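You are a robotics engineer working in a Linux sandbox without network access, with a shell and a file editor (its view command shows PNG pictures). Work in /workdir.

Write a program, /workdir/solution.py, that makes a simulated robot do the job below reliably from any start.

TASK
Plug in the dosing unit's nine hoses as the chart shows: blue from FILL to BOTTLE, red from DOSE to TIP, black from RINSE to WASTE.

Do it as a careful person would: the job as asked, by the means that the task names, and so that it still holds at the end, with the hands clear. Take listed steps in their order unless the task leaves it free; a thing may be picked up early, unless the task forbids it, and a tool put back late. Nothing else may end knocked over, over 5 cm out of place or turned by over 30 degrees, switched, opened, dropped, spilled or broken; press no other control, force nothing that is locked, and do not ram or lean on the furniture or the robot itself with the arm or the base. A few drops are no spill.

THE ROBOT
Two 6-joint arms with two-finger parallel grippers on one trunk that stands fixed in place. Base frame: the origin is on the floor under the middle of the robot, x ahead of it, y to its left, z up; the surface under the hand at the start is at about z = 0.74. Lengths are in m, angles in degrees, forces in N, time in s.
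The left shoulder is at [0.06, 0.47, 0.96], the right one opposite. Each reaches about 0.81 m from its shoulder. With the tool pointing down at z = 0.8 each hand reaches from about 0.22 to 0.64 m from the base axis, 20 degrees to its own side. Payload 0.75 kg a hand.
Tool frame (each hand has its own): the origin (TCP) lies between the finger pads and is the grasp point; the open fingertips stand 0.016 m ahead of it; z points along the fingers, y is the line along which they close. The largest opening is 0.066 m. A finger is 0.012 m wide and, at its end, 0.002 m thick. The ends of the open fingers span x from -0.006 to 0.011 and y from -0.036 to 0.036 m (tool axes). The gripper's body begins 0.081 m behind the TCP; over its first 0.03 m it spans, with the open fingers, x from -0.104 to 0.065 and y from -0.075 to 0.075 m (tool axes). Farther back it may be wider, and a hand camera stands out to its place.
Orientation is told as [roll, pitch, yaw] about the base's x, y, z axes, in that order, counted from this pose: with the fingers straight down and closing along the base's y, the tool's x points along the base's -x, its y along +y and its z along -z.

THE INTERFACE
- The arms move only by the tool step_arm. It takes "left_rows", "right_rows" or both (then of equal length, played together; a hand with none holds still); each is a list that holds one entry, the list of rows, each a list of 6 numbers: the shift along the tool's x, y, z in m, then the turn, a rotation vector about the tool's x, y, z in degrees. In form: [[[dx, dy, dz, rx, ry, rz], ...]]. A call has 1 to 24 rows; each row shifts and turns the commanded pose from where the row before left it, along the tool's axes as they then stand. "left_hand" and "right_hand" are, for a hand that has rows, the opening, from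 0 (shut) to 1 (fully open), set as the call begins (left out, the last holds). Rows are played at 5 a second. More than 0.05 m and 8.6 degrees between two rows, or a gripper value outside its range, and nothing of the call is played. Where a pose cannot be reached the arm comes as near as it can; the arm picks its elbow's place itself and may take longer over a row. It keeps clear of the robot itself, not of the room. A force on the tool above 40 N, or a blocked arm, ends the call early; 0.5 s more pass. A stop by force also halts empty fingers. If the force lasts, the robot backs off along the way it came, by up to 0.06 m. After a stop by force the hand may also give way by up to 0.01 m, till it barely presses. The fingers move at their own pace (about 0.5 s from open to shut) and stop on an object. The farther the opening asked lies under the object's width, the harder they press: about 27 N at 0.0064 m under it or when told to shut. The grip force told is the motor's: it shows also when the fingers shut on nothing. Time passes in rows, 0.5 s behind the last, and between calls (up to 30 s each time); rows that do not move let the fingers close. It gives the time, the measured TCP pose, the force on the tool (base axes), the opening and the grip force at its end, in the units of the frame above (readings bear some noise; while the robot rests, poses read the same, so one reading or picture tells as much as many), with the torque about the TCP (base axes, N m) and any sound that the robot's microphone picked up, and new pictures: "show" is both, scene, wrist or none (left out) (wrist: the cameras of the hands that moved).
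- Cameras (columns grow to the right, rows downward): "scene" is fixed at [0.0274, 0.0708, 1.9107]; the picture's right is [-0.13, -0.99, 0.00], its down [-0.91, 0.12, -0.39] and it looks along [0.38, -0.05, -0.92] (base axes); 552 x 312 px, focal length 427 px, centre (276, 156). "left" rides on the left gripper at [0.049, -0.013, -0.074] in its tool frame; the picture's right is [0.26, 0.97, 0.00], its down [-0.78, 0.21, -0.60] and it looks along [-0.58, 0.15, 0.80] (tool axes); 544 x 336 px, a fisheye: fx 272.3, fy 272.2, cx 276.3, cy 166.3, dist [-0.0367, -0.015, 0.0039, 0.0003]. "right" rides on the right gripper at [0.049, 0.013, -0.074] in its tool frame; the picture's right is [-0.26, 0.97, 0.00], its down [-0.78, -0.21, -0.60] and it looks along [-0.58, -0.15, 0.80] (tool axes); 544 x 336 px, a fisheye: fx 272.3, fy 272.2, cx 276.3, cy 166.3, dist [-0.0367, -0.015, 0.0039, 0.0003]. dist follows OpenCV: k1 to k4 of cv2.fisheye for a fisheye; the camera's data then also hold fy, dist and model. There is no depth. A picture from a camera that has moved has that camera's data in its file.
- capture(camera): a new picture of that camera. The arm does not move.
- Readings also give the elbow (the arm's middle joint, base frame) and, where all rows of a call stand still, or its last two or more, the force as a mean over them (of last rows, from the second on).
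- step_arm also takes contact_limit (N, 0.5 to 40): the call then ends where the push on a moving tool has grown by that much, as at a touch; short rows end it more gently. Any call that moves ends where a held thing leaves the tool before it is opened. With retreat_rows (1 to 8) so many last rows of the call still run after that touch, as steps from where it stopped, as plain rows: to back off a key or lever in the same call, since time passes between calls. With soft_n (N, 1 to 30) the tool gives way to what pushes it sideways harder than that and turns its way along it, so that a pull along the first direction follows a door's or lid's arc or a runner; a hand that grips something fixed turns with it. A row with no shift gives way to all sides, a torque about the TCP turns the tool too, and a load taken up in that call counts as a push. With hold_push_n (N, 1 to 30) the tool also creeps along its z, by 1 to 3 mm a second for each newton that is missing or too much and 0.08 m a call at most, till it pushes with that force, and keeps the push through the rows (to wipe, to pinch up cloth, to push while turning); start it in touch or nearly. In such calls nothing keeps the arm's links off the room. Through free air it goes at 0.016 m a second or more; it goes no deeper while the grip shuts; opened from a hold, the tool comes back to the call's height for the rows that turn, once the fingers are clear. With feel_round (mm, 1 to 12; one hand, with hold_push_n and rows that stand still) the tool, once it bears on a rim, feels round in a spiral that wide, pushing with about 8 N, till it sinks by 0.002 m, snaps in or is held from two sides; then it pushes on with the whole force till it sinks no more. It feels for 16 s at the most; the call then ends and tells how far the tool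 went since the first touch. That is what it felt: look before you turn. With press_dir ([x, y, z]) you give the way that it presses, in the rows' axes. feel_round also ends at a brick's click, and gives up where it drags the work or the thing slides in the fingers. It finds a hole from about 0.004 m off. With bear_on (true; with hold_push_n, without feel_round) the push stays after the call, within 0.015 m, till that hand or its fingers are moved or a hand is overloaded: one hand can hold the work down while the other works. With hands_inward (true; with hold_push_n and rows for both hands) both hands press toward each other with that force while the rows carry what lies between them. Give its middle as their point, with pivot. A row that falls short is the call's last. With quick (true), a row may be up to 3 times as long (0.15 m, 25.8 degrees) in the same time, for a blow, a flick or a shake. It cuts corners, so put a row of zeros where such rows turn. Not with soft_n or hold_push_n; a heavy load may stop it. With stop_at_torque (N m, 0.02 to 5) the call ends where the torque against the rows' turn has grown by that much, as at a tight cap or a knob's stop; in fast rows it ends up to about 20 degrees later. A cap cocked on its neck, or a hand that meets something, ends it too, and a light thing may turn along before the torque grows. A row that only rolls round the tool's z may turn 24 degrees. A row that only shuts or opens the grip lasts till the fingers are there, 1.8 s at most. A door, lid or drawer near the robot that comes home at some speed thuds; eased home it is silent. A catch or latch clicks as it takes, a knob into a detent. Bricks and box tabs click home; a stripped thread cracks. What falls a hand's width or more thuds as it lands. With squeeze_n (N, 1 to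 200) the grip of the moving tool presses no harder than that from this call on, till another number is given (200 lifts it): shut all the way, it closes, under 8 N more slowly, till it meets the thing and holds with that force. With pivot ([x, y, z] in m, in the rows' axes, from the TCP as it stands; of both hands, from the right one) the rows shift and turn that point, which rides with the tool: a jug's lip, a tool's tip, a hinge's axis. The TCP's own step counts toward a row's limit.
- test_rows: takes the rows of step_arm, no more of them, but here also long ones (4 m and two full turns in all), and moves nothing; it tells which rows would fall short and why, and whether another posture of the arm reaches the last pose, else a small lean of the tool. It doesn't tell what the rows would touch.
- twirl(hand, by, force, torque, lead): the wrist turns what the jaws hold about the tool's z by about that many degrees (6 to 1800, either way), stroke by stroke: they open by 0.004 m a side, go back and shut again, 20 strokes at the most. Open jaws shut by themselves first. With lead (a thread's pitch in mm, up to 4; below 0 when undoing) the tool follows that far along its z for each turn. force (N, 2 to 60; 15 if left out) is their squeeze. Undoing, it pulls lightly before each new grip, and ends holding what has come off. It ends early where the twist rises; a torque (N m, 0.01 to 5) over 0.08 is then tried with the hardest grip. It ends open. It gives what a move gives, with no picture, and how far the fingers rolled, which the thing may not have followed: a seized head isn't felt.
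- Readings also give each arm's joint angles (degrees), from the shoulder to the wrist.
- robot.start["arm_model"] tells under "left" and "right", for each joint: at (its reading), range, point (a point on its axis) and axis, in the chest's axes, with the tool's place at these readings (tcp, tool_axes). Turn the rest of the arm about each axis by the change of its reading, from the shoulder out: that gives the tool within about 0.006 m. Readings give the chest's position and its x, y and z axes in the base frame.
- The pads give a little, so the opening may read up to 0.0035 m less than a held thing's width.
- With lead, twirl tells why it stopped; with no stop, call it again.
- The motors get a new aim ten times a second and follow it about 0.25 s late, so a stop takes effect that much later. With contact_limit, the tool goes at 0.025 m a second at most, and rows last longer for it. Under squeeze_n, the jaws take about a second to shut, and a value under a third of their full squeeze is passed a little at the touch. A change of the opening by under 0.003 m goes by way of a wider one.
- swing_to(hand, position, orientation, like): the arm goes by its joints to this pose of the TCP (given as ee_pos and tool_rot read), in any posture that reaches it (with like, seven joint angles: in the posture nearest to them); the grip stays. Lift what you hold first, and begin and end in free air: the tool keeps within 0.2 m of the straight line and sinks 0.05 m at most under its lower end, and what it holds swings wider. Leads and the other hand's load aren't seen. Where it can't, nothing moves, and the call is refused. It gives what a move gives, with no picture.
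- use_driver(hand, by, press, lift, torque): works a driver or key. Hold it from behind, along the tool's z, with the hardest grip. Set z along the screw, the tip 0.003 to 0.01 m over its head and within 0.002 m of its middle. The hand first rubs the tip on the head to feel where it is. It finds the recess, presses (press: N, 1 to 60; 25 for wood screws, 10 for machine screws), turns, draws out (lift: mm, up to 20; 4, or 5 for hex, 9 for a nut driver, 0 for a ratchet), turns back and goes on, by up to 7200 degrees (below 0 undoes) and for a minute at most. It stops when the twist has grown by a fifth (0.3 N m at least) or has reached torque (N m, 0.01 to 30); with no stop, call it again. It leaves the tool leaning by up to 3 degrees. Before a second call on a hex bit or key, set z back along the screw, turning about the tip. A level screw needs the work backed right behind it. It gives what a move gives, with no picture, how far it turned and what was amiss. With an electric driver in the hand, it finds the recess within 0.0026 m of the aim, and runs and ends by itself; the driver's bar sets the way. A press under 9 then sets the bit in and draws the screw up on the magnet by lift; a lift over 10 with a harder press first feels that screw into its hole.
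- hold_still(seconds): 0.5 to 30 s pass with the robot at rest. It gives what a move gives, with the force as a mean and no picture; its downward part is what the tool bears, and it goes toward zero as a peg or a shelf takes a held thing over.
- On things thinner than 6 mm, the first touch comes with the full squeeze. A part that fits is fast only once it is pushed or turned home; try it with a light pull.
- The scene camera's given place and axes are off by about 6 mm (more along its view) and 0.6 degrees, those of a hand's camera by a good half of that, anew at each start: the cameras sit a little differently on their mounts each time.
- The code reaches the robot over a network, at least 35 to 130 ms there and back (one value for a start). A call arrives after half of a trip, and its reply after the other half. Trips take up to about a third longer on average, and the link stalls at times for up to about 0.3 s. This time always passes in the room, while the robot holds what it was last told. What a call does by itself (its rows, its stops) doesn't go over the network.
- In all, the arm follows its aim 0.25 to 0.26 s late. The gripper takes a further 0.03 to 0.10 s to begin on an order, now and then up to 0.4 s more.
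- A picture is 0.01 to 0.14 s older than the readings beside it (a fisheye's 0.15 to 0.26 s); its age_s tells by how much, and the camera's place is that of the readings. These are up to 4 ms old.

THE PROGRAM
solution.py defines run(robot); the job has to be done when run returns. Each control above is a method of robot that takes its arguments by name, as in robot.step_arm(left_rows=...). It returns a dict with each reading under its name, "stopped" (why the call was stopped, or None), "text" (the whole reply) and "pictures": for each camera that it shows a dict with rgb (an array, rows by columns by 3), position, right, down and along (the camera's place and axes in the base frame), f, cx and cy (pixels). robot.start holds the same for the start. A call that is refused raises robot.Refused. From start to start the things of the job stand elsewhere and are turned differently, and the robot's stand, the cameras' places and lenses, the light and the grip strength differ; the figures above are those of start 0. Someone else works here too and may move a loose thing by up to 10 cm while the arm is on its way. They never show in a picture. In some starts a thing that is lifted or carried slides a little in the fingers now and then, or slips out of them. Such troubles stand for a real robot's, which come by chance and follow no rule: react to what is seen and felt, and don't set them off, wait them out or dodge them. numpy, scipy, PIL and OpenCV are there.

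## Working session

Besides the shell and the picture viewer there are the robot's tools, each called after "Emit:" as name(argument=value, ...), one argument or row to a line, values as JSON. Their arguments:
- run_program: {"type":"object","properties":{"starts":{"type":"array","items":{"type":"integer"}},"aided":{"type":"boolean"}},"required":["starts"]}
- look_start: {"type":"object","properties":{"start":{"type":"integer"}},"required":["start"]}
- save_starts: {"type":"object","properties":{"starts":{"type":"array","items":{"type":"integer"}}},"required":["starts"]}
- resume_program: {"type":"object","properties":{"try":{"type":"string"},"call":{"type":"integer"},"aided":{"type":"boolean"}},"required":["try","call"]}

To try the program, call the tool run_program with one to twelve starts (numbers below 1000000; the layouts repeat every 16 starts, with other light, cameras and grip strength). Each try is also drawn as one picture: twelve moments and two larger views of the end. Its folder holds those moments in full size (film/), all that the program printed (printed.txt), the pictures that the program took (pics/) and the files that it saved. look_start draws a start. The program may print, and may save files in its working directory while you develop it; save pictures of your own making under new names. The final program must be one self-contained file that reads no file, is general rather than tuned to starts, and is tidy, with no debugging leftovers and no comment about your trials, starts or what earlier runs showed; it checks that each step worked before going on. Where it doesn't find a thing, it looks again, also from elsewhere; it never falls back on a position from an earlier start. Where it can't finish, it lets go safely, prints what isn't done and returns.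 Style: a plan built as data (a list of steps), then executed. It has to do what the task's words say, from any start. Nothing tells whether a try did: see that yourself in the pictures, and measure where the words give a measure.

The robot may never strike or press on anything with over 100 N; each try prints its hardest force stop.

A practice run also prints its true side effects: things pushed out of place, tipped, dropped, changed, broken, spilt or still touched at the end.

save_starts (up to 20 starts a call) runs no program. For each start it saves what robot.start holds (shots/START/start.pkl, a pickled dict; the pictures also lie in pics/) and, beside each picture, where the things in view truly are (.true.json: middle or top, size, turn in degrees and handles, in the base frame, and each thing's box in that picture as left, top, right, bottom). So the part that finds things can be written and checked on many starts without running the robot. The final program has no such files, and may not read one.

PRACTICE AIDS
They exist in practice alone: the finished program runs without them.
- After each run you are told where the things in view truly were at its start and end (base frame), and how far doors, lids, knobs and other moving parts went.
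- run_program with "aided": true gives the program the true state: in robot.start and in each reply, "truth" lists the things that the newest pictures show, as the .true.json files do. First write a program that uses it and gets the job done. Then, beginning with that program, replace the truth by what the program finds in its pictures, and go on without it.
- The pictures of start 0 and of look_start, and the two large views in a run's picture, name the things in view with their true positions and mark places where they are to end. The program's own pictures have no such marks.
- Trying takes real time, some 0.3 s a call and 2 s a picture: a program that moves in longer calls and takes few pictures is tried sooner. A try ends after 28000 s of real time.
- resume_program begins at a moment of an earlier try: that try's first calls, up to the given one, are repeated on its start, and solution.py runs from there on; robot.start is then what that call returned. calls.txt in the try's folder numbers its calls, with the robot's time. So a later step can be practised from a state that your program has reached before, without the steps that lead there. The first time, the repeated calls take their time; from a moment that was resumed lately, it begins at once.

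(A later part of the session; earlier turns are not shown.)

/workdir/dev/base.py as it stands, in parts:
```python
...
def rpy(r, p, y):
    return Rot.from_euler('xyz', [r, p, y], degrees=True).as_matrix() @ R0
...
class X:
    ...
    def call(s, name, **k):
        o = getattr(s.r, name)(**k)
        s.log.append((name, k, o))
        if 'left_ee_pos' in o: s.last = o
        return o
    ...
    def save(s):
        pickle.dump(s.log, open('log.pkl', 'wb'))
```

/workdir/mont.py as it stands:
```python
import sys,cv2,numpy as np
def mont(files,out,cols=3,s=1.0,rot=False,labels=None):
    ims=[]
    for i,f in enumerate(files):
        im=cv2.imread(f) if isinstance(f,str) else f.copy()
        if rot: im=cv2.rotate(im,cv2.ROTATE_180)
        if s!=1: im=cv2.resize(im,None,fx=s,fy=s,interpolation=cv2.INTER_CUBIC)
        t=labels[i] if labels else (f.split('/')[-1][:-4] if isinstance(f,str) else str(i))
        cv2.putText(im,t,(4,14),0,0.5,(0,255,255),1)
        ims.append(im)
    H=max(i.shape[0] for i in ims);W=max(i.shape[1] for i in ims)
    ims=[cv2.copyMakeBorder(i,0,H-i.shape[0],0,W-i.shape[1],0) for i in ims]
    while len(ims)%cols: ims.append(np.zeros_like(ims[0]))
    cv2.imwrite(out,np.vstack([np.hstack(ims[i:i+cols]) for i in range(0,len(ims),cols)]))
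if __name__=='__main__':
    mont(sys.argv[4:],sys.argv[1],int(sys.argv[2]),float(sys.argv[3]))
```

View /workdir/v/a.png

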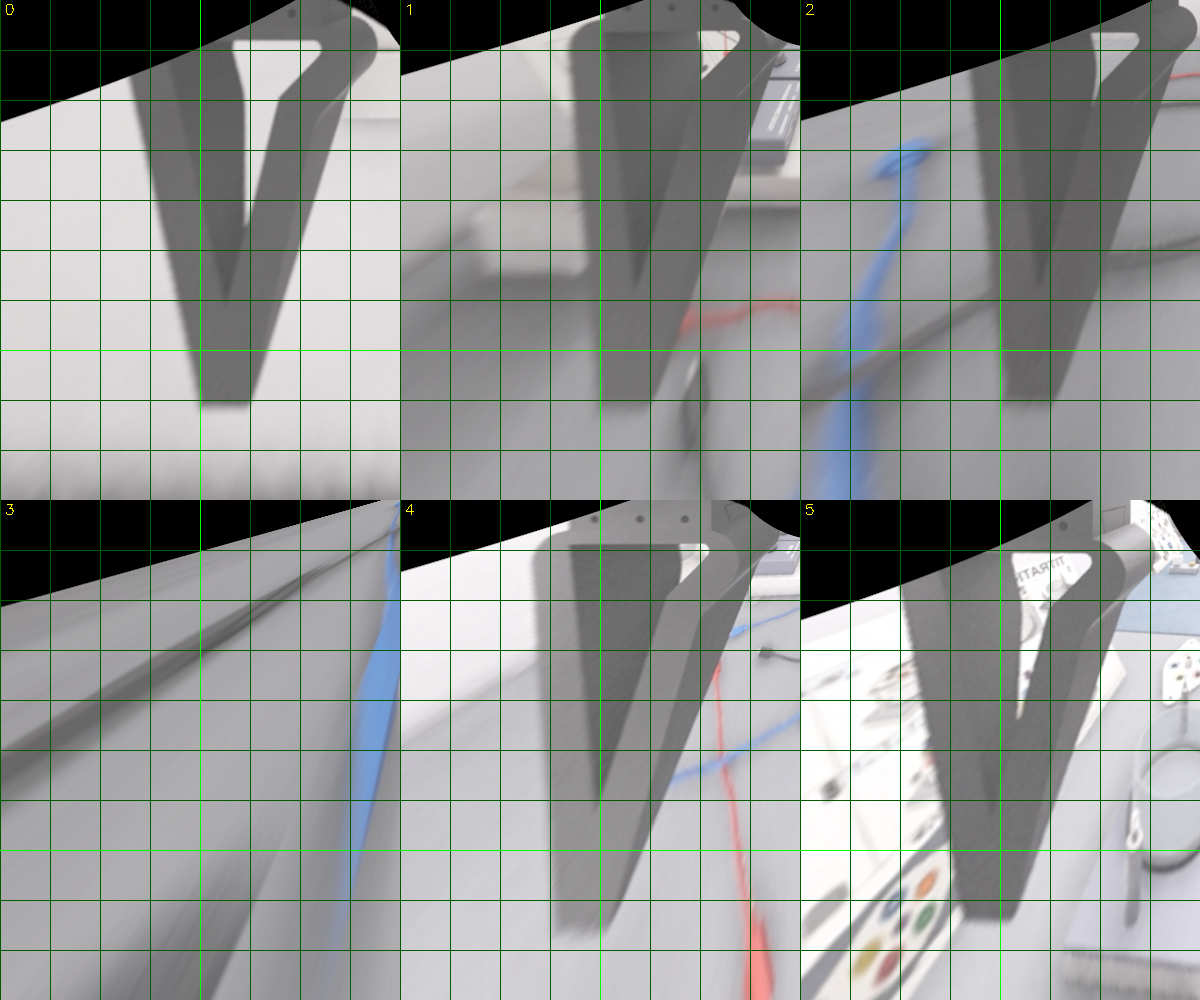

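```bash
cd /workdir; python3 mont.py v/a.png 3 1 runs/004_start0/pics/0{01,02,03,05,06,07,08,09,10}_right.png runs/004_start0/pics/011_left.png runs/004_start0/pics/0{08,11}_scene.png; python3 -c "
import cv2
from mont import mont
p='runs/004_start0/pics/'
mont([cv2.imread(p+f'{n:03d}_right.png')[40:240,190:390] for n in (3,5,8,10)],'v/b.png',4,2)"
```

```text
(no output)
```

View /workdir/v/a.png

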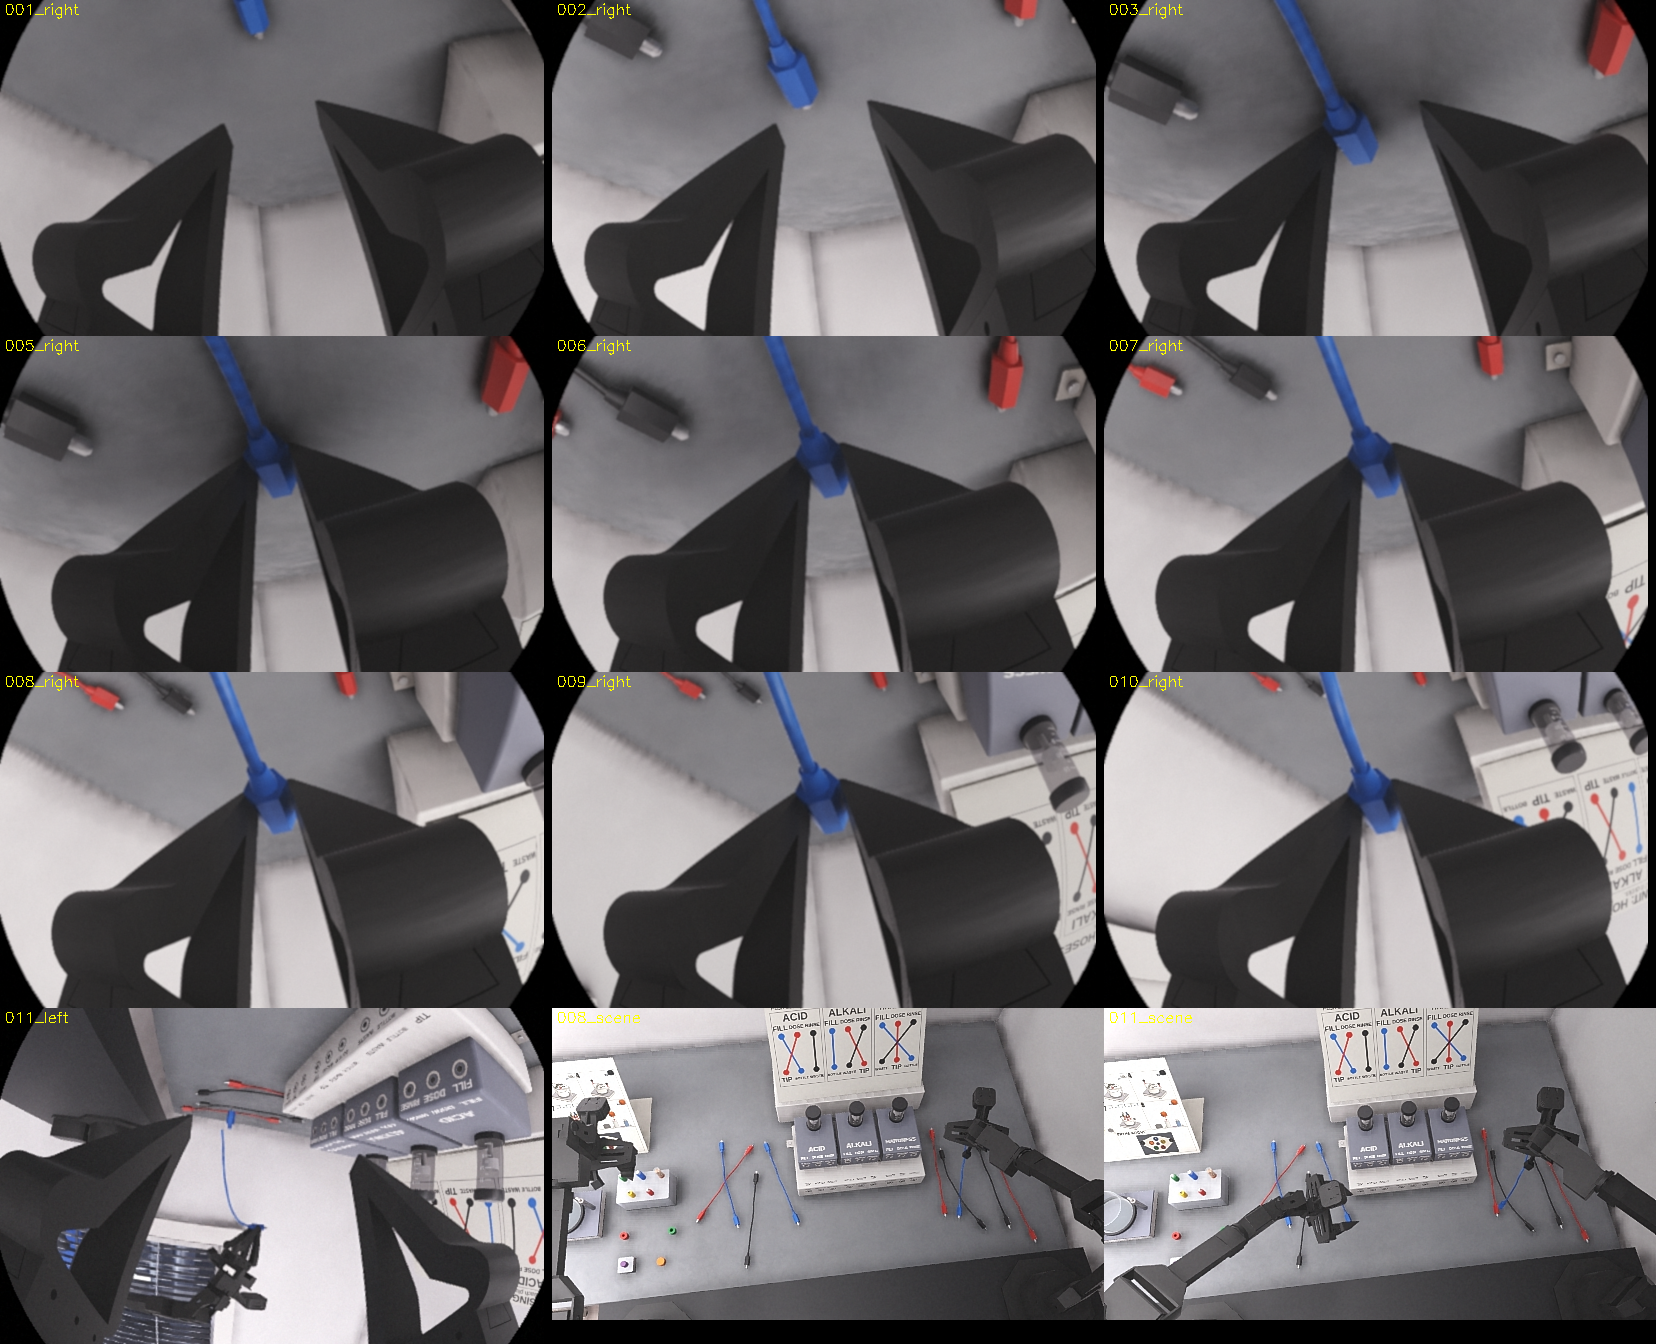

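View /workdir/v/b.png

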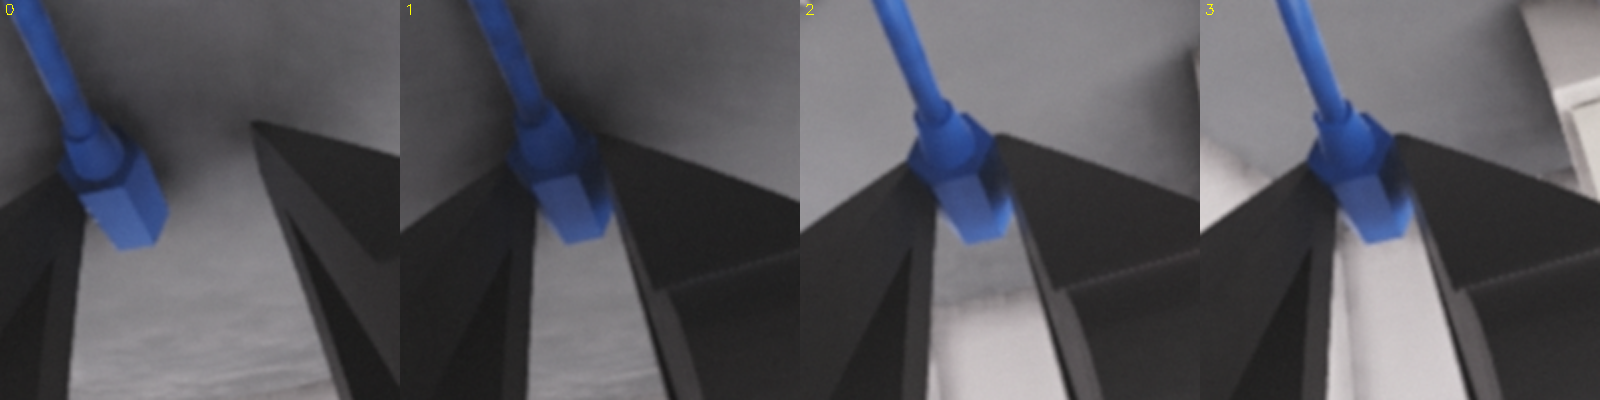

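```bash
cd /workdir; cat >> dev/base.py <<'E'
class Kin:
    def __init__(s, m):
        k = [0, 1, 3, 4, 5, 6]
        s.at = np.radians(np.array(m['at'])[k]); s.pt = np.array(m['point'])[k] + [0, 0, .96]
        s.ax = np.array(m['axis'])[k]; s.ax /= np.linalg.norm(s.ax, axis=1)[:, None]
        s.tcp = np.array(m['tcp']) + [0, 0, .96]; u, _, v = np.linalg.svd(np.array(m['tool_axes']).T); s.R = u @ v
    def fk(s, q):
        R = np.eye(3); t = np.zeros(3); A = []; P = []
        Rs = Rot.from_rotvec(s.ax * (q - s.at)[:, None]).as_matrix()
        for i in range(6):
            A.append(R @ s.ax[i]); P.append(R @ s.pt[i] + t)
            t = t + R @ (s.pt[i] - Rs[i] @ s.pt[i]); R = R @ Rs[i]
        p = R @ s.tcp + t; A = np.array(A)
        return p, R @ s.R, np.vstack([np.cross(A, p - np.array(P)).T, A.T])
    def ik(s, p, R, q):
        q = q.copy()
        for _ in range(30):
            p0, R0_, J = s.fk(q)
            e = np.r_[p - p0, Rot.from_matrix(R @ R0_.T).as_rotvec()]
            d = np.linalg.solve(J.T @ J + 1e-7 * np.eye(6), J.T @ e)
            q += d * min(1, .3 / (np.abs(d).max() + 1e-12))
            if np.abs(d).max() < 1e-7: break
        return q
def joints(o, h):
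    return np.radians(np.array(o[h + '_joint angles'])[[0, 1, 3, 4, 5, 6]])
E
cat dev/base.py > solution.py; cat >> solution.py <<'E'
def run(robot):
    x = X(robot); rng=np.random.default_rng(1); cm={}
    def go(h,*a,**k):
        x.go(h,*a,**k); cm[len(x.log)-1]=(h,x.cmd[h])
    for h,s,ys in (('right',-1,(-0.236,-0.16,-0.08,-0.02)),('left',1,(0.064,0.0,-0.05))):
        go(h,[0.33,s*0.25,0.95],rpy(0,-20,0),hand=1.0,show='wrist')
        for y in ys:
            for xx,z in ((0.36,0.84),(0.385,0.80),(0.42,0.87)):
                go(h,[xx,y,z],rpy(-s*rng.uniform(-5,25),rng.uniform(-35,-15),rng.uniform(-12,12)),show='wrist',still=2)
        y=ys[1]
        R=rpy(-s*15,-22,0); p=np.array([0.385,y,0.805])
        go(h,p,R,show='wrist',still=2)
        for ax in range(3):
            for d in (4,4,-4,-4,-4,-4,4,4):
                p=p+np.eye(3)[ax]*d/1000
                go(h,p,R,show='wrist' if abs(p[ax]-[0.385,y,0.805][ax])>0.007 or abs(p[ax]-[0.385,y,0.805][ax])<0.001 else None,still=1)
        K=Kin(robot.start['arm_model'][h]); q0=K.ik(p,R,joints(x.last,h))
        for amp in (1,):
          for sg in (np.array([1,1,1,1,1,1]),np.array([1,-1,1,-1,1,-1])):
            for d in (.3,.6,.9,1.2,1.5,1.2,.9,.6,.3,0,-.3,-.6,-.9,-1.2,-1.5,-1.2,-.9,-.6,-.3,0):
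                pp,RR,_=K.fk(q0+np.radians(d)*sg*[1,.8,.8,1.5,1.5,1.5]+[0,-.03,0,0,0,0])
                go(h,pp,RR,still=0)
        for i in range(3):
            o=x.call('hold_still',seconds=3); cm[len(x.log)-1]=(h,x.cmd[h])
        go(h,[0.33,s*0.35,1.0],rpy(0,-20,0),show='wrist')
    x.save(); pickle.dump(cm,open('cm.pkl','wb'))
E
```

```text
(no output)
```

Emit:
run_program(
  starts=[0,16],
)

```text
start 0: the program ran to its end; ended at 192 s after 161 calls; force stops 2, the hardest at 40 N; side effects: none; picture: runs/005_start0/film.png
truly, at the start (base frame, m): blue hose middle [0.473, 0.152, 0.743]; blue hose plug middle [0.358, 0.118, 0.746], turned -178.0 degrees; blue hose plug middle [0.589, 0.186, 0.746], turned -144.0 degrees; blue hose middle [0.474, -0.379, 0.743]; blue hose plug middle [0.358, -0.349, 0.746], turned 132.0 degrees; blue hose plug middle [0.589, -0.415, 0.746], turned 164.0 degrees; blue hose middle [0.488, 0.309, 0.744]; blue hose plug middle [0.37, 0.285, 0.746], turned -137.0 degrees; blue hose plug middle [0.607, 0.322, 0.746], turned 175.0 degrees; red hose middle [0.355, -0.51, 0.743]; red hose plug middle [0.236, -0.531, 0.746], turned -177.0 degrees; red hose plug middle [0.473, -0.49, 0.746], turned -159.0 degrees; red hose middle [0.493, 0.313, 0.743]; red hose plug middle [0.396, 0.384, 0.746], turned 147.0 degrees; red hose plug middle [0.588, 0.239, 0.746], turned 163.0 degrees; red hose middle [0.457, -0.31, 0.743]
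truly, at the end (base frame, m): blue hose middle [0.473, 0.152, 0.743]; blue hose plug middle [0.358, 0.118, 0.746], turned -178.0 degrees; blue hose plug middle [0.589, 0.186, 0.746], turned -144.0 degrees; blue hose middle [0.474, -0.379, 0.743]; blue hose plug middle [0.358, -0.349, 0.746], turned 132.0 degrees; blue hose plug middle [0.589, -0.415, 0.746], turned 164.0 degrees; blue hose middle [0.488, 0.309, 0.744]; blue hose plug middle [0.37, 0.285, 0.746], turned -137.0 degrees; blue hose plug middle [0.607, 0.322, 0.746], turned 175.0 degrees; red hose middle [0.355, -0.51, 0.743]; red hose plug middle [0.236, -0.531, 0.746], turned -177.0 degrees; red hose plug middle [0.473, -0.49, 0.746], turned -159.0 degrees; red hose middle [0.493, 0.313, 0.743]; red hose plug middle [0.396, 0.384, 0.746], turned 147.0 degrees; red hose plug middle [0.588, 0.239, 0.746], turned 163.0 degrees; red hose middle [0.457, -0.31, 0.743]
md [ 0.3823 -0.0023  0.8234] [-14.9 -23.5  -1.7] err [-0.7  4.3 -9.9] [-13.2, -23.6, -2.6] F [-1.1, 0.4, -1.1] gap 0.066 [59.6, 38.9, 0.0, 84.3, -21.0, 34.3, 69.2]
146 left t 168.1 cmd [ 0.3848 -0.0031  0.8228] [-15.8 -23.2  -0.5] err [-0.9  4.8 -7.9] [-13.8, -23.5, -1.6] F [-2.7, 2.8, 0.8] gap 0.066 [59.4, 38.9, 0.0, 84.1, -20.8, 34.2, 69.8]
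147 left t 169.0 cmd [ 0.3873 -0.0038  0.8222] [-16.6 -22.9   0.6] err [-0.5  5.3 -5.9] [-14.9, -23.0, -0.2] F [-3.4, 5.2, 0.9] gap 0.066 [58.9, 38.9, 0.0, 83.8, -19.8, 33.9, 69.8]
148 left t 169.8 cmd [ 0.3898 -0.0044  0.8216] [-17.4 -22.6   1.7] err [-0.1  3.4 -3.1] [-16.0, -23.0, 1.2] F [-3.6, 6.7, 2.7] gap 0.066 [58.7, 39.0, 0.0, 83.4, -19.7, 33.5, 70.8]
149 left t 170.7 cmd [ 0.3923 -0.0051  0.821 ] [-18.2 -22.2   2.9] err [-0.   3.9 -3.1] [-16.9, -22.6, 2.3] F [-4.2, 6.6, 2.5] gap 0.066 [58.4, 39.1, 0.0, 83.3, -19.2, 32.9, 71.1]
150 left t 171.5 cmd [ 0.3949 -0.0057  0.8204] [-19.1 -21.9   4. ] err [-0.3  4.6 -3.5] [-17.8, -22.2, 3.5] F [-4.2, 6.3, 2.6] gap 0.066 [58.0, 39.3, 0.0, 83.2, -18.5, 32.4, 71.4]
151 left t 172.3 cmd [ 0.3975 -0.0063  0.8199] [-19.9 -21.6   5.1] err [-1.   4.1 -4.4] [-18.5, -21.7, 4.6] F [-3.5, 6.9, 2.0] gap 0.066 [57.7, 39.6, 0.0, 83.0, -17.9, 31.9, 71.8]
152 left t 173.2 cmd [ 0.4001 -0.0069  0.8193] [-20.7 -21.2   6.2] err [-1.3  3.2 -3.5] [-19.8, -21.5, 6.0] F [-2.9, 3.5, 3.2] gap 0.066 [57.5, 39.8, 0.0, 82.9, -17.8, 31.1, 72.9]
153 left t 174.0 cmd [ 0.3975 -0.0063  0.8199] [-19.9 -21.6   5.1] err [ 1.6  3.9 -4.6] [-19.0, -21.9, 5.0] F [-3.3, 4.9, 0.5] gap 0.066 [57.5, 39.8, 0.0, 82.9, -18.1, 31.4, 72.1]
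154 left t 174.8 cmd [ 0.3949 -0.0057  0.8204] [-19.1 -21.9   4. ] err [ 3.1  3.7 -5.7] [-18.2, -22.2, 4.0] F [-0.6, 3.1, 1.3] gap 0.066 [57.7, 39.8, 0.0, 82.8, -18.5, 31.8, 71.5]
155 left t 175.7 cmd [ 0.3923 -0.0051  0.821 ] [-18.2 -22.2   2.9] err [ 3.6  3.4 -7.2] [-17.5, -22.5, 3.1] F [1.9, -3.1, -0.8] gap 0.066 [57.9, 39.8, 0.0, 83.0, -18.9, 32.1, 71.3]
156 left t 176.5 cmd [ 0.3898 -0.0044  0.8216] [-17.4 -22.6   1.7] err [ 3.2  3.8 -9.3] [-16.6, -22.5, 2.1] F [1.6, -2.8, -0.6] gap 0.066 [58.2, 39.8, 0.0, 83.1, -19.2, 32.7, 70.9]
157 left t 177.4 cmd [ 0.3873 -0.0038  0.8222] [-16.6 -22.9   0.6] err [  2.1   3.8 -11. ] [-15.3, -23.0, 0.6] F [3.2, -5.7, -2.5] gap 0.066 [58.7, 39.8, 0.0, 83.3, -20.2, 33.3, 70.8]
161 left t 191.7 cmd [0.33 0.35 1.  ] [  0. -20.   0.] err [ 2.6 -1.4 -0.9] [0.5, -20.2, 0.0] F [3.8, -3.3, 1.6] gap 0.066 [31.2, -21.2, 0.0, 125.6, -12.5, 59.0, 36.2]

start 16: the program ran to its end; ended at 176 s after 161 calls; force stops 1, the hardest at 101 N; side effects: none; picture: runs/005_start16/film.png
truly, at the start (base frame, m): blue hose middle [0.473, 0.152, 0.743]; blue hose plug middle [0.358, 0.118, 0.746], turned -178.0 degrees; blue hose plug middle [0.588, 0.186, 0.746], turned -144.0 degrees; blue hose middle [0.475, -0.378, 0.743]; blue hose plug middle [0.358, -0.349, 0.746], turned 132.0 degrees; blue hose plug middle [0.589, -0.415, 0.746], turned 164.0 degrees; blue hose middle [0.488, 0.309, 0.744]; blue hose plug middle [0.37, 0.285, 0.746], turned -137.0 degrees; blue hose plug middle [0.607, 0.322, 0.746], turned 175.0 degrees; red hose middle [0.355, -0.51, 0.743]; red hose plug middle [0.236, -0.531, 0.746], turned -177.0 degrees; red hose plug middle [0.473, -0.49, 0.746], turned -159.0 degrees; red hose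 middle [0.493, 0.313, 0.743]; red hose plug middle [0.396, 0.384, 0.746], turned 147.0 degrees; red hose plug middle [0.587, 0.239, 0.746], turned 164.0 degrees; red hose middle [0.457, -0.31, 0.743]
truly, at the end (base frame, m): blue hose middle [0.473, 0.152, 0.743]; blue hose plug middle [0.358, 0.118, 0.746], turned -178.0 degrees; blue hose plug middle [0.588, 0.186, 0.746], turned -144.0 degrees; blue hose middle [0.475, -0.378, 0.743]; blue hose plug middle [0.358, -0.349, 0.746], turned 132.0 degrees; blue hose plug middle [0.589, -0.415, 0.746], turned 164.0 degrees; blue hose middle [0.488, 0.309, 0.744]; blue hose plug middle [0.37, 0.285, 0.746], turned -137.0 degrees; blue hose plug middle [0.607, 0.322, 0.746], turned 175.0 degrees; red hose middle [0.355, -0.51, 0.743]; red hose plug middle [0.236, -0.531, 0.746], turned -177.0 degrees; red hose plug middle [0.473, -0.49, 0.746], turned -159.0 degrees; red hose middle [0.493, 0.313, 0.743]; red hose plug middle [0.396, 0.384, 0.746], turned 147.0 degrees; red hose plug middle [0.587, 0.239, 0.746], turned 164.0 degrees; red hose middle [0.457, -0.31, 0.743]
[ 0.3823 -0.0023  0.8234] [-14.9 -23.5  -1.7] err [ -0.    5.9 -10.1] [-12.8, -23.6, -2.7] F [-2.3, 3.5, -0.6] gap 0.066 [59.5, 38.9, 0.0, 84.3, -21.1, 34.6, 69.2]
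146 left t 153.1 cmd [ 0.3848 -0.0031  0.8228] [-15.8 -23.2  -0.5] err [ 0.2  5.2 -7. ] [-13.8, -23.3, -1.5] F [-3.3, 5.4, 1.8] gap 0.066 [59.2, 38.9, 0.0, 83.8, -20.4, 34.5, 69.3]
147 left t 153.8 cmd [ 0.3873 -0.0038  0.8222] [-16.6 -22.9   0.6] err [ 0.4  4.7 -5.5] [-15.1, -23.2, -0.2] F [-1.1, 1.5, 0.9] gap 0.066 [58.8, 38.9, 0.0, 83.8, -19.9, 33.6, 69.9]
148 left t 154.6 cmd [ 0.3898 -0.0044  0.8216] [-17.4 -22.6   1.7] err [-0.2  4.5 -4.2] [-16.0, -23.1, 1.1] F [-4.1, 5.1, 1.8] gap 0.066 [58.7, 38.9, 0.0, 83.8, -20.0, 33.1, 71.0]
149 left t 155.3 cmd [ 0.3923 -0.0051  0.821 ] [-18.2 -22.2   2.9] err [ 0.7  4.1 -3.5] [-16.7, -22.8, 2.1] F [-4.2, 6.6, 2.4] gap 0.066 [58.3, 39.2, 0.0, 83.2, -19.4, 33.0, 71.0]
150 left t 156.3 cmd [ 0.3949 -0.0057  0.8204] [-19.1 -21.9   4. ] err [ 0.6  4.6 -3.2] [-17.8, -22.3, 3.5] F [-4.1, 6.3, 1.2] gap 0.066 [58.0, 39.3, 0.0, 83.1, -18.7, 32.4, 71.6]
151 left t 157.1 cmd [ 0.3975 -0.0063  0.8199] [-19.9 -21.6   5.1] err [ 0.9  3.9 -2.8] [-18.9, -22.1, 4.9] F [-2.4, 4.7, 2.6] gap 0.066 [57.7, 39.6, 0.0, 82.9, -18.5, 31.6, 72.3]
152 left t 157.8 cmd [ 0.4001 -0.0069  0.8193] [-20.7 -21.2   6.2] err [ 0.8  5.2 -4. ] [-19.4, -21.6, 5.7] F [-4.2, 6.7, 2.1] gap 0.066 [57.2, 39.8, 0.0, 82.9, -17.6, 31.2, 72.1]
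153 left t 158.6 cmd [ 0.3975 -0.0063  0.8199] [-19.9 -21.6   5.1] err [ 3.2  5.8 -5. ] [-19.0, -21.5, 5.5] F [-3.7, 7.1, 1.4] gap 0.066 [57.2, 39.8, 0.0, 82.8, -17.6, 31.6, 72.0]
154 left t 159.3 cmd [ 0.3949 -0.0057  0.8204] [-19.1 -21.9   4. ] err [ 3.5  5.1 -5.9] [-17.9, -22.2, 3.7] F [-3.0, 4.8, 1.5] gap 0.066 [57.6, 39.8, 0.0, 82.8, -18.3, 32.0, 71.1]
155 left t 160.1 cmd [ 0.3923 -0.0051  0.821 ] [-18.2 -22.2   2.9] err [ 4.4  4.4 -6.8] [-17.3, -22.4, 2.7] F [0.9, -0.1, -0.2] gap 0.066 [57.8, 39.8, 0.0, 82.8, -18.5, 32.4, 70.5]
156 left t 160.8 cmd [ 0.3898 -0.0044  0.8216] [-17.4 -22.6   1.7] err [ 4.   3.4 -7.9] [-16.4, -22.7, 1.7] F [2.6, -4.1, -1.3] gap 0.066 [58.2, 39.8, 0.0, 82.8, -19.2, 33.0, 70.5]
157 left t 161.9 cmd [ 0.3873 -0.0038  0.8222] [-16.6 -22.9   0.6] err [  4.3   5.6 -11.5] [-15.2, -23.0, 0.5] F [3.6, -6.4, -2.3] gap 0.066 [58.5, 39.8, 0.0, 83.4, -20.0, 33.2, 70.3]
161 left t 176.0 cmd [0.33 0.35 1.  ] [  0. -20.   0.] err [ 0.1 -1.5 -0.6] [0.4, -20.6, 0.0] F [4.3, -3.0, 1.1] gap 0.066 [31.5, -21.8, 0.0, 126.1, -12.8, 58.8, 36.6]
```

```bash
cd /workdir; ls -l --time-style=full-iso runs/*/log.pkl runs/*/solution.py
```

```text
-rw-r--r-- 1 agent agent 19311262 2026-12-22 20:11:26.339610593 +0000 runs/003_start0/log.pkl
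-rw-r--r-- 1 agent agent     3017 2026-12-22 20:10:36.779950553 +0000 runs/003_start0/solution.py
-rw-r--r-- 1 agent agent 10262344 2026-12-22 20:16:58.775622743 +0000 runs/004_start0/log.pkl
-rw-r--r-- 1 agent agent     2843 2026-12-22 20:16:08.907459207 +0000 runs/004_start0/solution.py
-rw-r--r-- 1 agent agent 29939527 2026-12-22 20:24:29.563639219 +0000 runs/005_start0/log.pkl
-rw-r--r-- 1 agent agent     4689 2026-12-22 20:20:40.455917411 +0000 runs/005_start0/solution.py
-rw-r--r-- 1 agent agent 29949086 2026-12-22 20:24:22.835638973 +0000 runs/005_start16/log.pkl
-rw-r--r-- 1 agent agent     4689 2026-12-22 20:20:39.481464160 +0000 runs/005_start16/solution.py
```

```bash
cd /workdir; for s in 0 16; do grep -n -B2 -A2 STOP runs/005_start$s/printed.txt | cut -c1-260; echo; done; sed -n 1,16p runs/005_start16/printed.txt | cut -c1-220
```

```text
5-5 right t 8.6 cmd [ 0.36 -0.16  0.84] [ -4.2 -19.9   0.9] err [ 30.5 -75.1 -23.7] [19.2, -27.7, -0.6] F [0.1, -1.5, -0.2] gap 0.066 [35.1, 14.6, 0.0, 132.5, -68.8, -0.7, 99.9]
6-6 right t 10.1 cmd [ 0.385 -0.16   0.8  ] [  4.9 -19.2  -4.7] err [ 34.6 -55.   -9.5] [28.9, -25.3, -6.1] F [-8.4, -4.1, 6.6] gap 0.066 [31.3, 23.8, 0.0, 127.0, -51.0, -11.7, 84.1]
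7:STOP stopped in row 5 (right hand): the force on the tool passed its limit at 40 N (the readings are from after the stop); the commanded pose is now the measured one
8-7 right t 11.7 cmd [ 0.42 -0.16  0.87] [  8.6 -32.3  -2.3] err [ -4.  -59.2 -63.4] [31.9, -30.9, -5.5] F [-2.9, -1.9, 2.3] gap 0.066 [30.8, 21.1, 0.0, 131.5, -33.5, -17.8, 63.1]
9-8 right t 13.5 cmd [ 0.36 -0.08  0.84] [  1.1 -29.8   6. ] err [-17.3 -66.  -41.2] [24.0, -31.1, 3.4] F [-3.1, -2.8, 0.1] gap 0.066 [50.8, 21.0, 0.0, 130.5, 23.1, -10.6, 16.4]
--
15-14 right t 24.8 cmd [ 0.385 -0.16   0.805] [ 15. -22.  -0.] err [  2.2 -11.5 -30.4] [40.2, -26.5, 2.5] F [-5.2, 3.7, 32.3] gap 0.0614 [32.1, 30.1, 0.0, 128.2, -51.1, -30.4, 75.6]
16-15 right t 25.9 cmd [ 0.389 -0.16   0.805] [ 15. -22.  -0.] err [ -1.6 -11.4 -30.3] [40.3, -26.2, 2.6] F [-12.1, -0.4, 34.2] gap 0.0614 [32.0, 30.1, 0.0, 128.0, -52.0, -30.4, 76.5]
17:STOP stopped in row 2 (right hand): the force on the tool passed its limit at 40 N (the readings are from after the stop); the commanded pose is now the measured one
18-16 right t 26.9 cmd [ 0.393 -0.16   0.805] [ 15. -22.  -0.] err [ -5.6 -10.4 -29.2] [40.6, -25.7, 2.3] F [-2.0, -2.7, 4.1] gap 0.0635 [32.0, 30.0, 0.0, 127.8, -53.1, -30.3, 78.1]
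19-17 right t 28.0 cmd [ 0.389 -0.16   0.805] [ 15. -22.  -0.] err [ -1.9 -10.4 -29.2] [40.5, -26.2, 2.4] F [4.5, 2.8, 1.2] gap 0.0635 [32.1, 29.9, 0.0, 128.0, -51.9, -30.4, 76.7]

4-4 right t 8.0 cmd [ 0.42  -0.236  0.87 ] [ 19.8 -26.8   1.2] err [-11.6  -4.  -23.6] [19.2, -26.7, 2.5] F [-0.6, 0.3, -5.0] gap 0.066 [31.1, 11.2, 0.0, 128.3, -149.5, -9.7, 175.2]
5-5 right t 8.8 cmd [ 0.36 -0.16  0.84] [ -4.2 -19.9   0.9] err [ 48.9 -80.    6.8] [19.1, -26.9, 2.7] F [2.2, 0.5, -3.2] gap 0.066 [31.1, 11.1, 0.0, 128.3, -149.6, -9.6, 175.2]
6:STOP stopped in row 4 (right hand): the force on the tool passed its limit at 101 N (the readings are from after the stop); the commanded pose is now the measured one
7-6 right t 10.0 cmd [ 0.385 -0.16   0.8  ] [  4.9 -19.2  -4.7] err [ 43.5 -66.4  34.2] [28.1, -24.9, -3.2] F [-3.0, -1.6, 5.8] gap 0.0653 [27.9, 16.6, 0.0, 125.4, -103.4, -12.6, 132.4]
8-7 right t 11.6 cmd [ 0.42 -0.16  0.87] [  8.6 -32.3  -2.3] err [ 35.7 -86.2  30.3] [33.8, -37.9, -6.1] F [5.1, 4.0, -3.9] gap 0.066 [23.8, 8.2, 0.0, 128.2, -73.5, -13.8, 96.8]

1 right t 2.5 cmd [ 0.33 -0.25  0.95] [  0. -20.   0.] err [ 0.3 -1.3  4.1] [0.1, -20.4, -0.2] F [1.0, 0.0, 3.4] gap 0.066 [47.4, -6.8, 0.0, 121.1, -18.6, 53.2, 57.2]
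2 right t 4.2 cmd [ 0.36  -0.236  0.84 ] [ 10.4 -16.   -8.5] err [3.7 0.4 2.8] [10.0, -16.8, -8.2] F [0.2, 0.8, 3.0] gap 0.066 [40.7, 9.8, 0.0, 125.8, -13.0, 26.4, 58.1]
3 right t 6.0 cmd [ 0.385 -0.236  0.8  ] [ 23.5 -28.8  -1.8] err [3.  2.2 4.1] [23.3, -29.3, -1.7] F [1.7, 1.7, 3.4] gap 0.066 [34.1, 17.1, 0.0, 135.0, -21.3, -9.3, 51.7]
4 right t 8.0 cmd [ 0.42  -0.236  0.87 ] [ 19.8 -26.8   1.2] err [-11.6  -4.  -23.6] [19.2, -26.7, 2.5] F [-0.6, 0.3, -5.0] gap 0.066 [31.1, 11.2, 0.0, 128.3, -149.5, -9.7, 175.2]
5 right t 8.8 cmd [ 0.36 -0.16  0.84] [ -4.2 -19.9   0.9] err [ 48.9 -80.    6.8] [19.1, -26.9, 2.7] F [2.2, 0.5, -3.2] gap 0.066 [31.1, 11.1, 0.0, 128.3, -149.6, -9.6, 175.2]
STOP stopped in row 4 (right hand): the force on the tool passed its limit at 101 N (the readings are from after the stop); the commanded pose is now the measured one
6 right t 10.0 cmd [ 0.385 -0.16   0.8  ] [  4.9 -19.2  -4.7] err [ 43.5 -66.4  34.2] [28.1, -24.9, -3.2] F [-3.0, -1.6, 5.8] gap 0.0653 [27.9, 16.6, 0.0, 125.4, -103.4, -12.6, 132.4]
7 right t 11.6 cmd [ 0.42 -0.16  0.87] [  8.6 -32.3  -2.3] err [ 35.7 -86.2  30.3] [33.8, -37.9, -6.1] F [5.1, 4.0, -3.9] gap 0.066 [23.8, 8.2, 0.0, 128.2, -73.5, -13.8, 96.8]
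8 right t 14.0 cmd [ 0.36 -0.08  0.84] [  1.1 -29.8   6. ] err [ 24.3 -94.9  48.9] [25.2, -37.0, 4.3] F [-0.7, -2.4, -3.3] gap 0.066 [42.3, 6.7, 0.0, 129.8, -17.6, -0.2, 47.0]
9 right t 14.8 cmd [ 0.385 -0.08   0.8  ] [  3.4 -25.3  11.5] err [  1.7 -92.5  88.4] [25.1, -37.6, 4.9] F [-4.3, -4.8, 1.3] gap 0.066 [42.2, 7.3, 0.0, 129.4, -12.1, -0.8, 40.8]
10 right t 15.7 cmd [ 0.42 -0.08  0.87] [ 23.8 -20.5   1. ] err [-33.1 -92.3  18.8] [25.4, -37.4, 4.4] F [-1.5, -0.6, -0.9] gap 0.066 [42.3, 7.3, 0.0, 129.4, -6.3, -0.7, 35.4]
11 right t 16.4 cmd [ 0.36 -0.02  0.84] [  3.3 -31.8  11.3] err [  26.9 -152.1   48.9] [25.5, -37.4, 4.3] F [-2.4, -2.0, -2.5] gap 0.066 [42.3, 7.3, 0.0, 129.3, -6.0, -0.7, 35.2]
12 right t 17.8 cmd [ 0.385 -0.02   0.8  ] [ 10.5 -32.7   3. ] err [  28.1 -135.9   56.9] [33.3, -35.9, -4.0] F [-5.3, -4.4, 3.2] gap 0.066 [40.5, 16.7, 0.0, 125.8, -16.1, -10.3, 50.4]
13 right t 19.6 cmd [ 0.42 -0.02  0.87] [ 18.3 -22.7  10. ] err [  25.8 -156.4   45. ] [38.4, -27.9, 7.0] F [-1.3, 0.0, -5.4] gap 0.066 [26.2, 13.7, 0.0, 114.1, -114.2, -30.8, 136.7]
14 right t 21.8 cmd [ 0.385 -0.16   0.805] [ 15. -22.  -0.] err [  49.3 -126.6   15.5] [36.5, -25.7, -2.7] F [1.1, 1.4, 3.5] gap 0.066 [12.8, 19.2, 0.0, 130.3, -83.1, -29.0, 97.9]
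15 right t 22.8 cmd [ 0.389 -0.16   0.805] [ 15. -22.  -0.] err [  44.3 -126.5   12.4] [36.3, -25.0, -2.5] F [-6.0, -0.3, 2.4] gap 0.066 [12.8, 19.7, 0.0, 130.2, -83.9, -29.0, 98.8]
```

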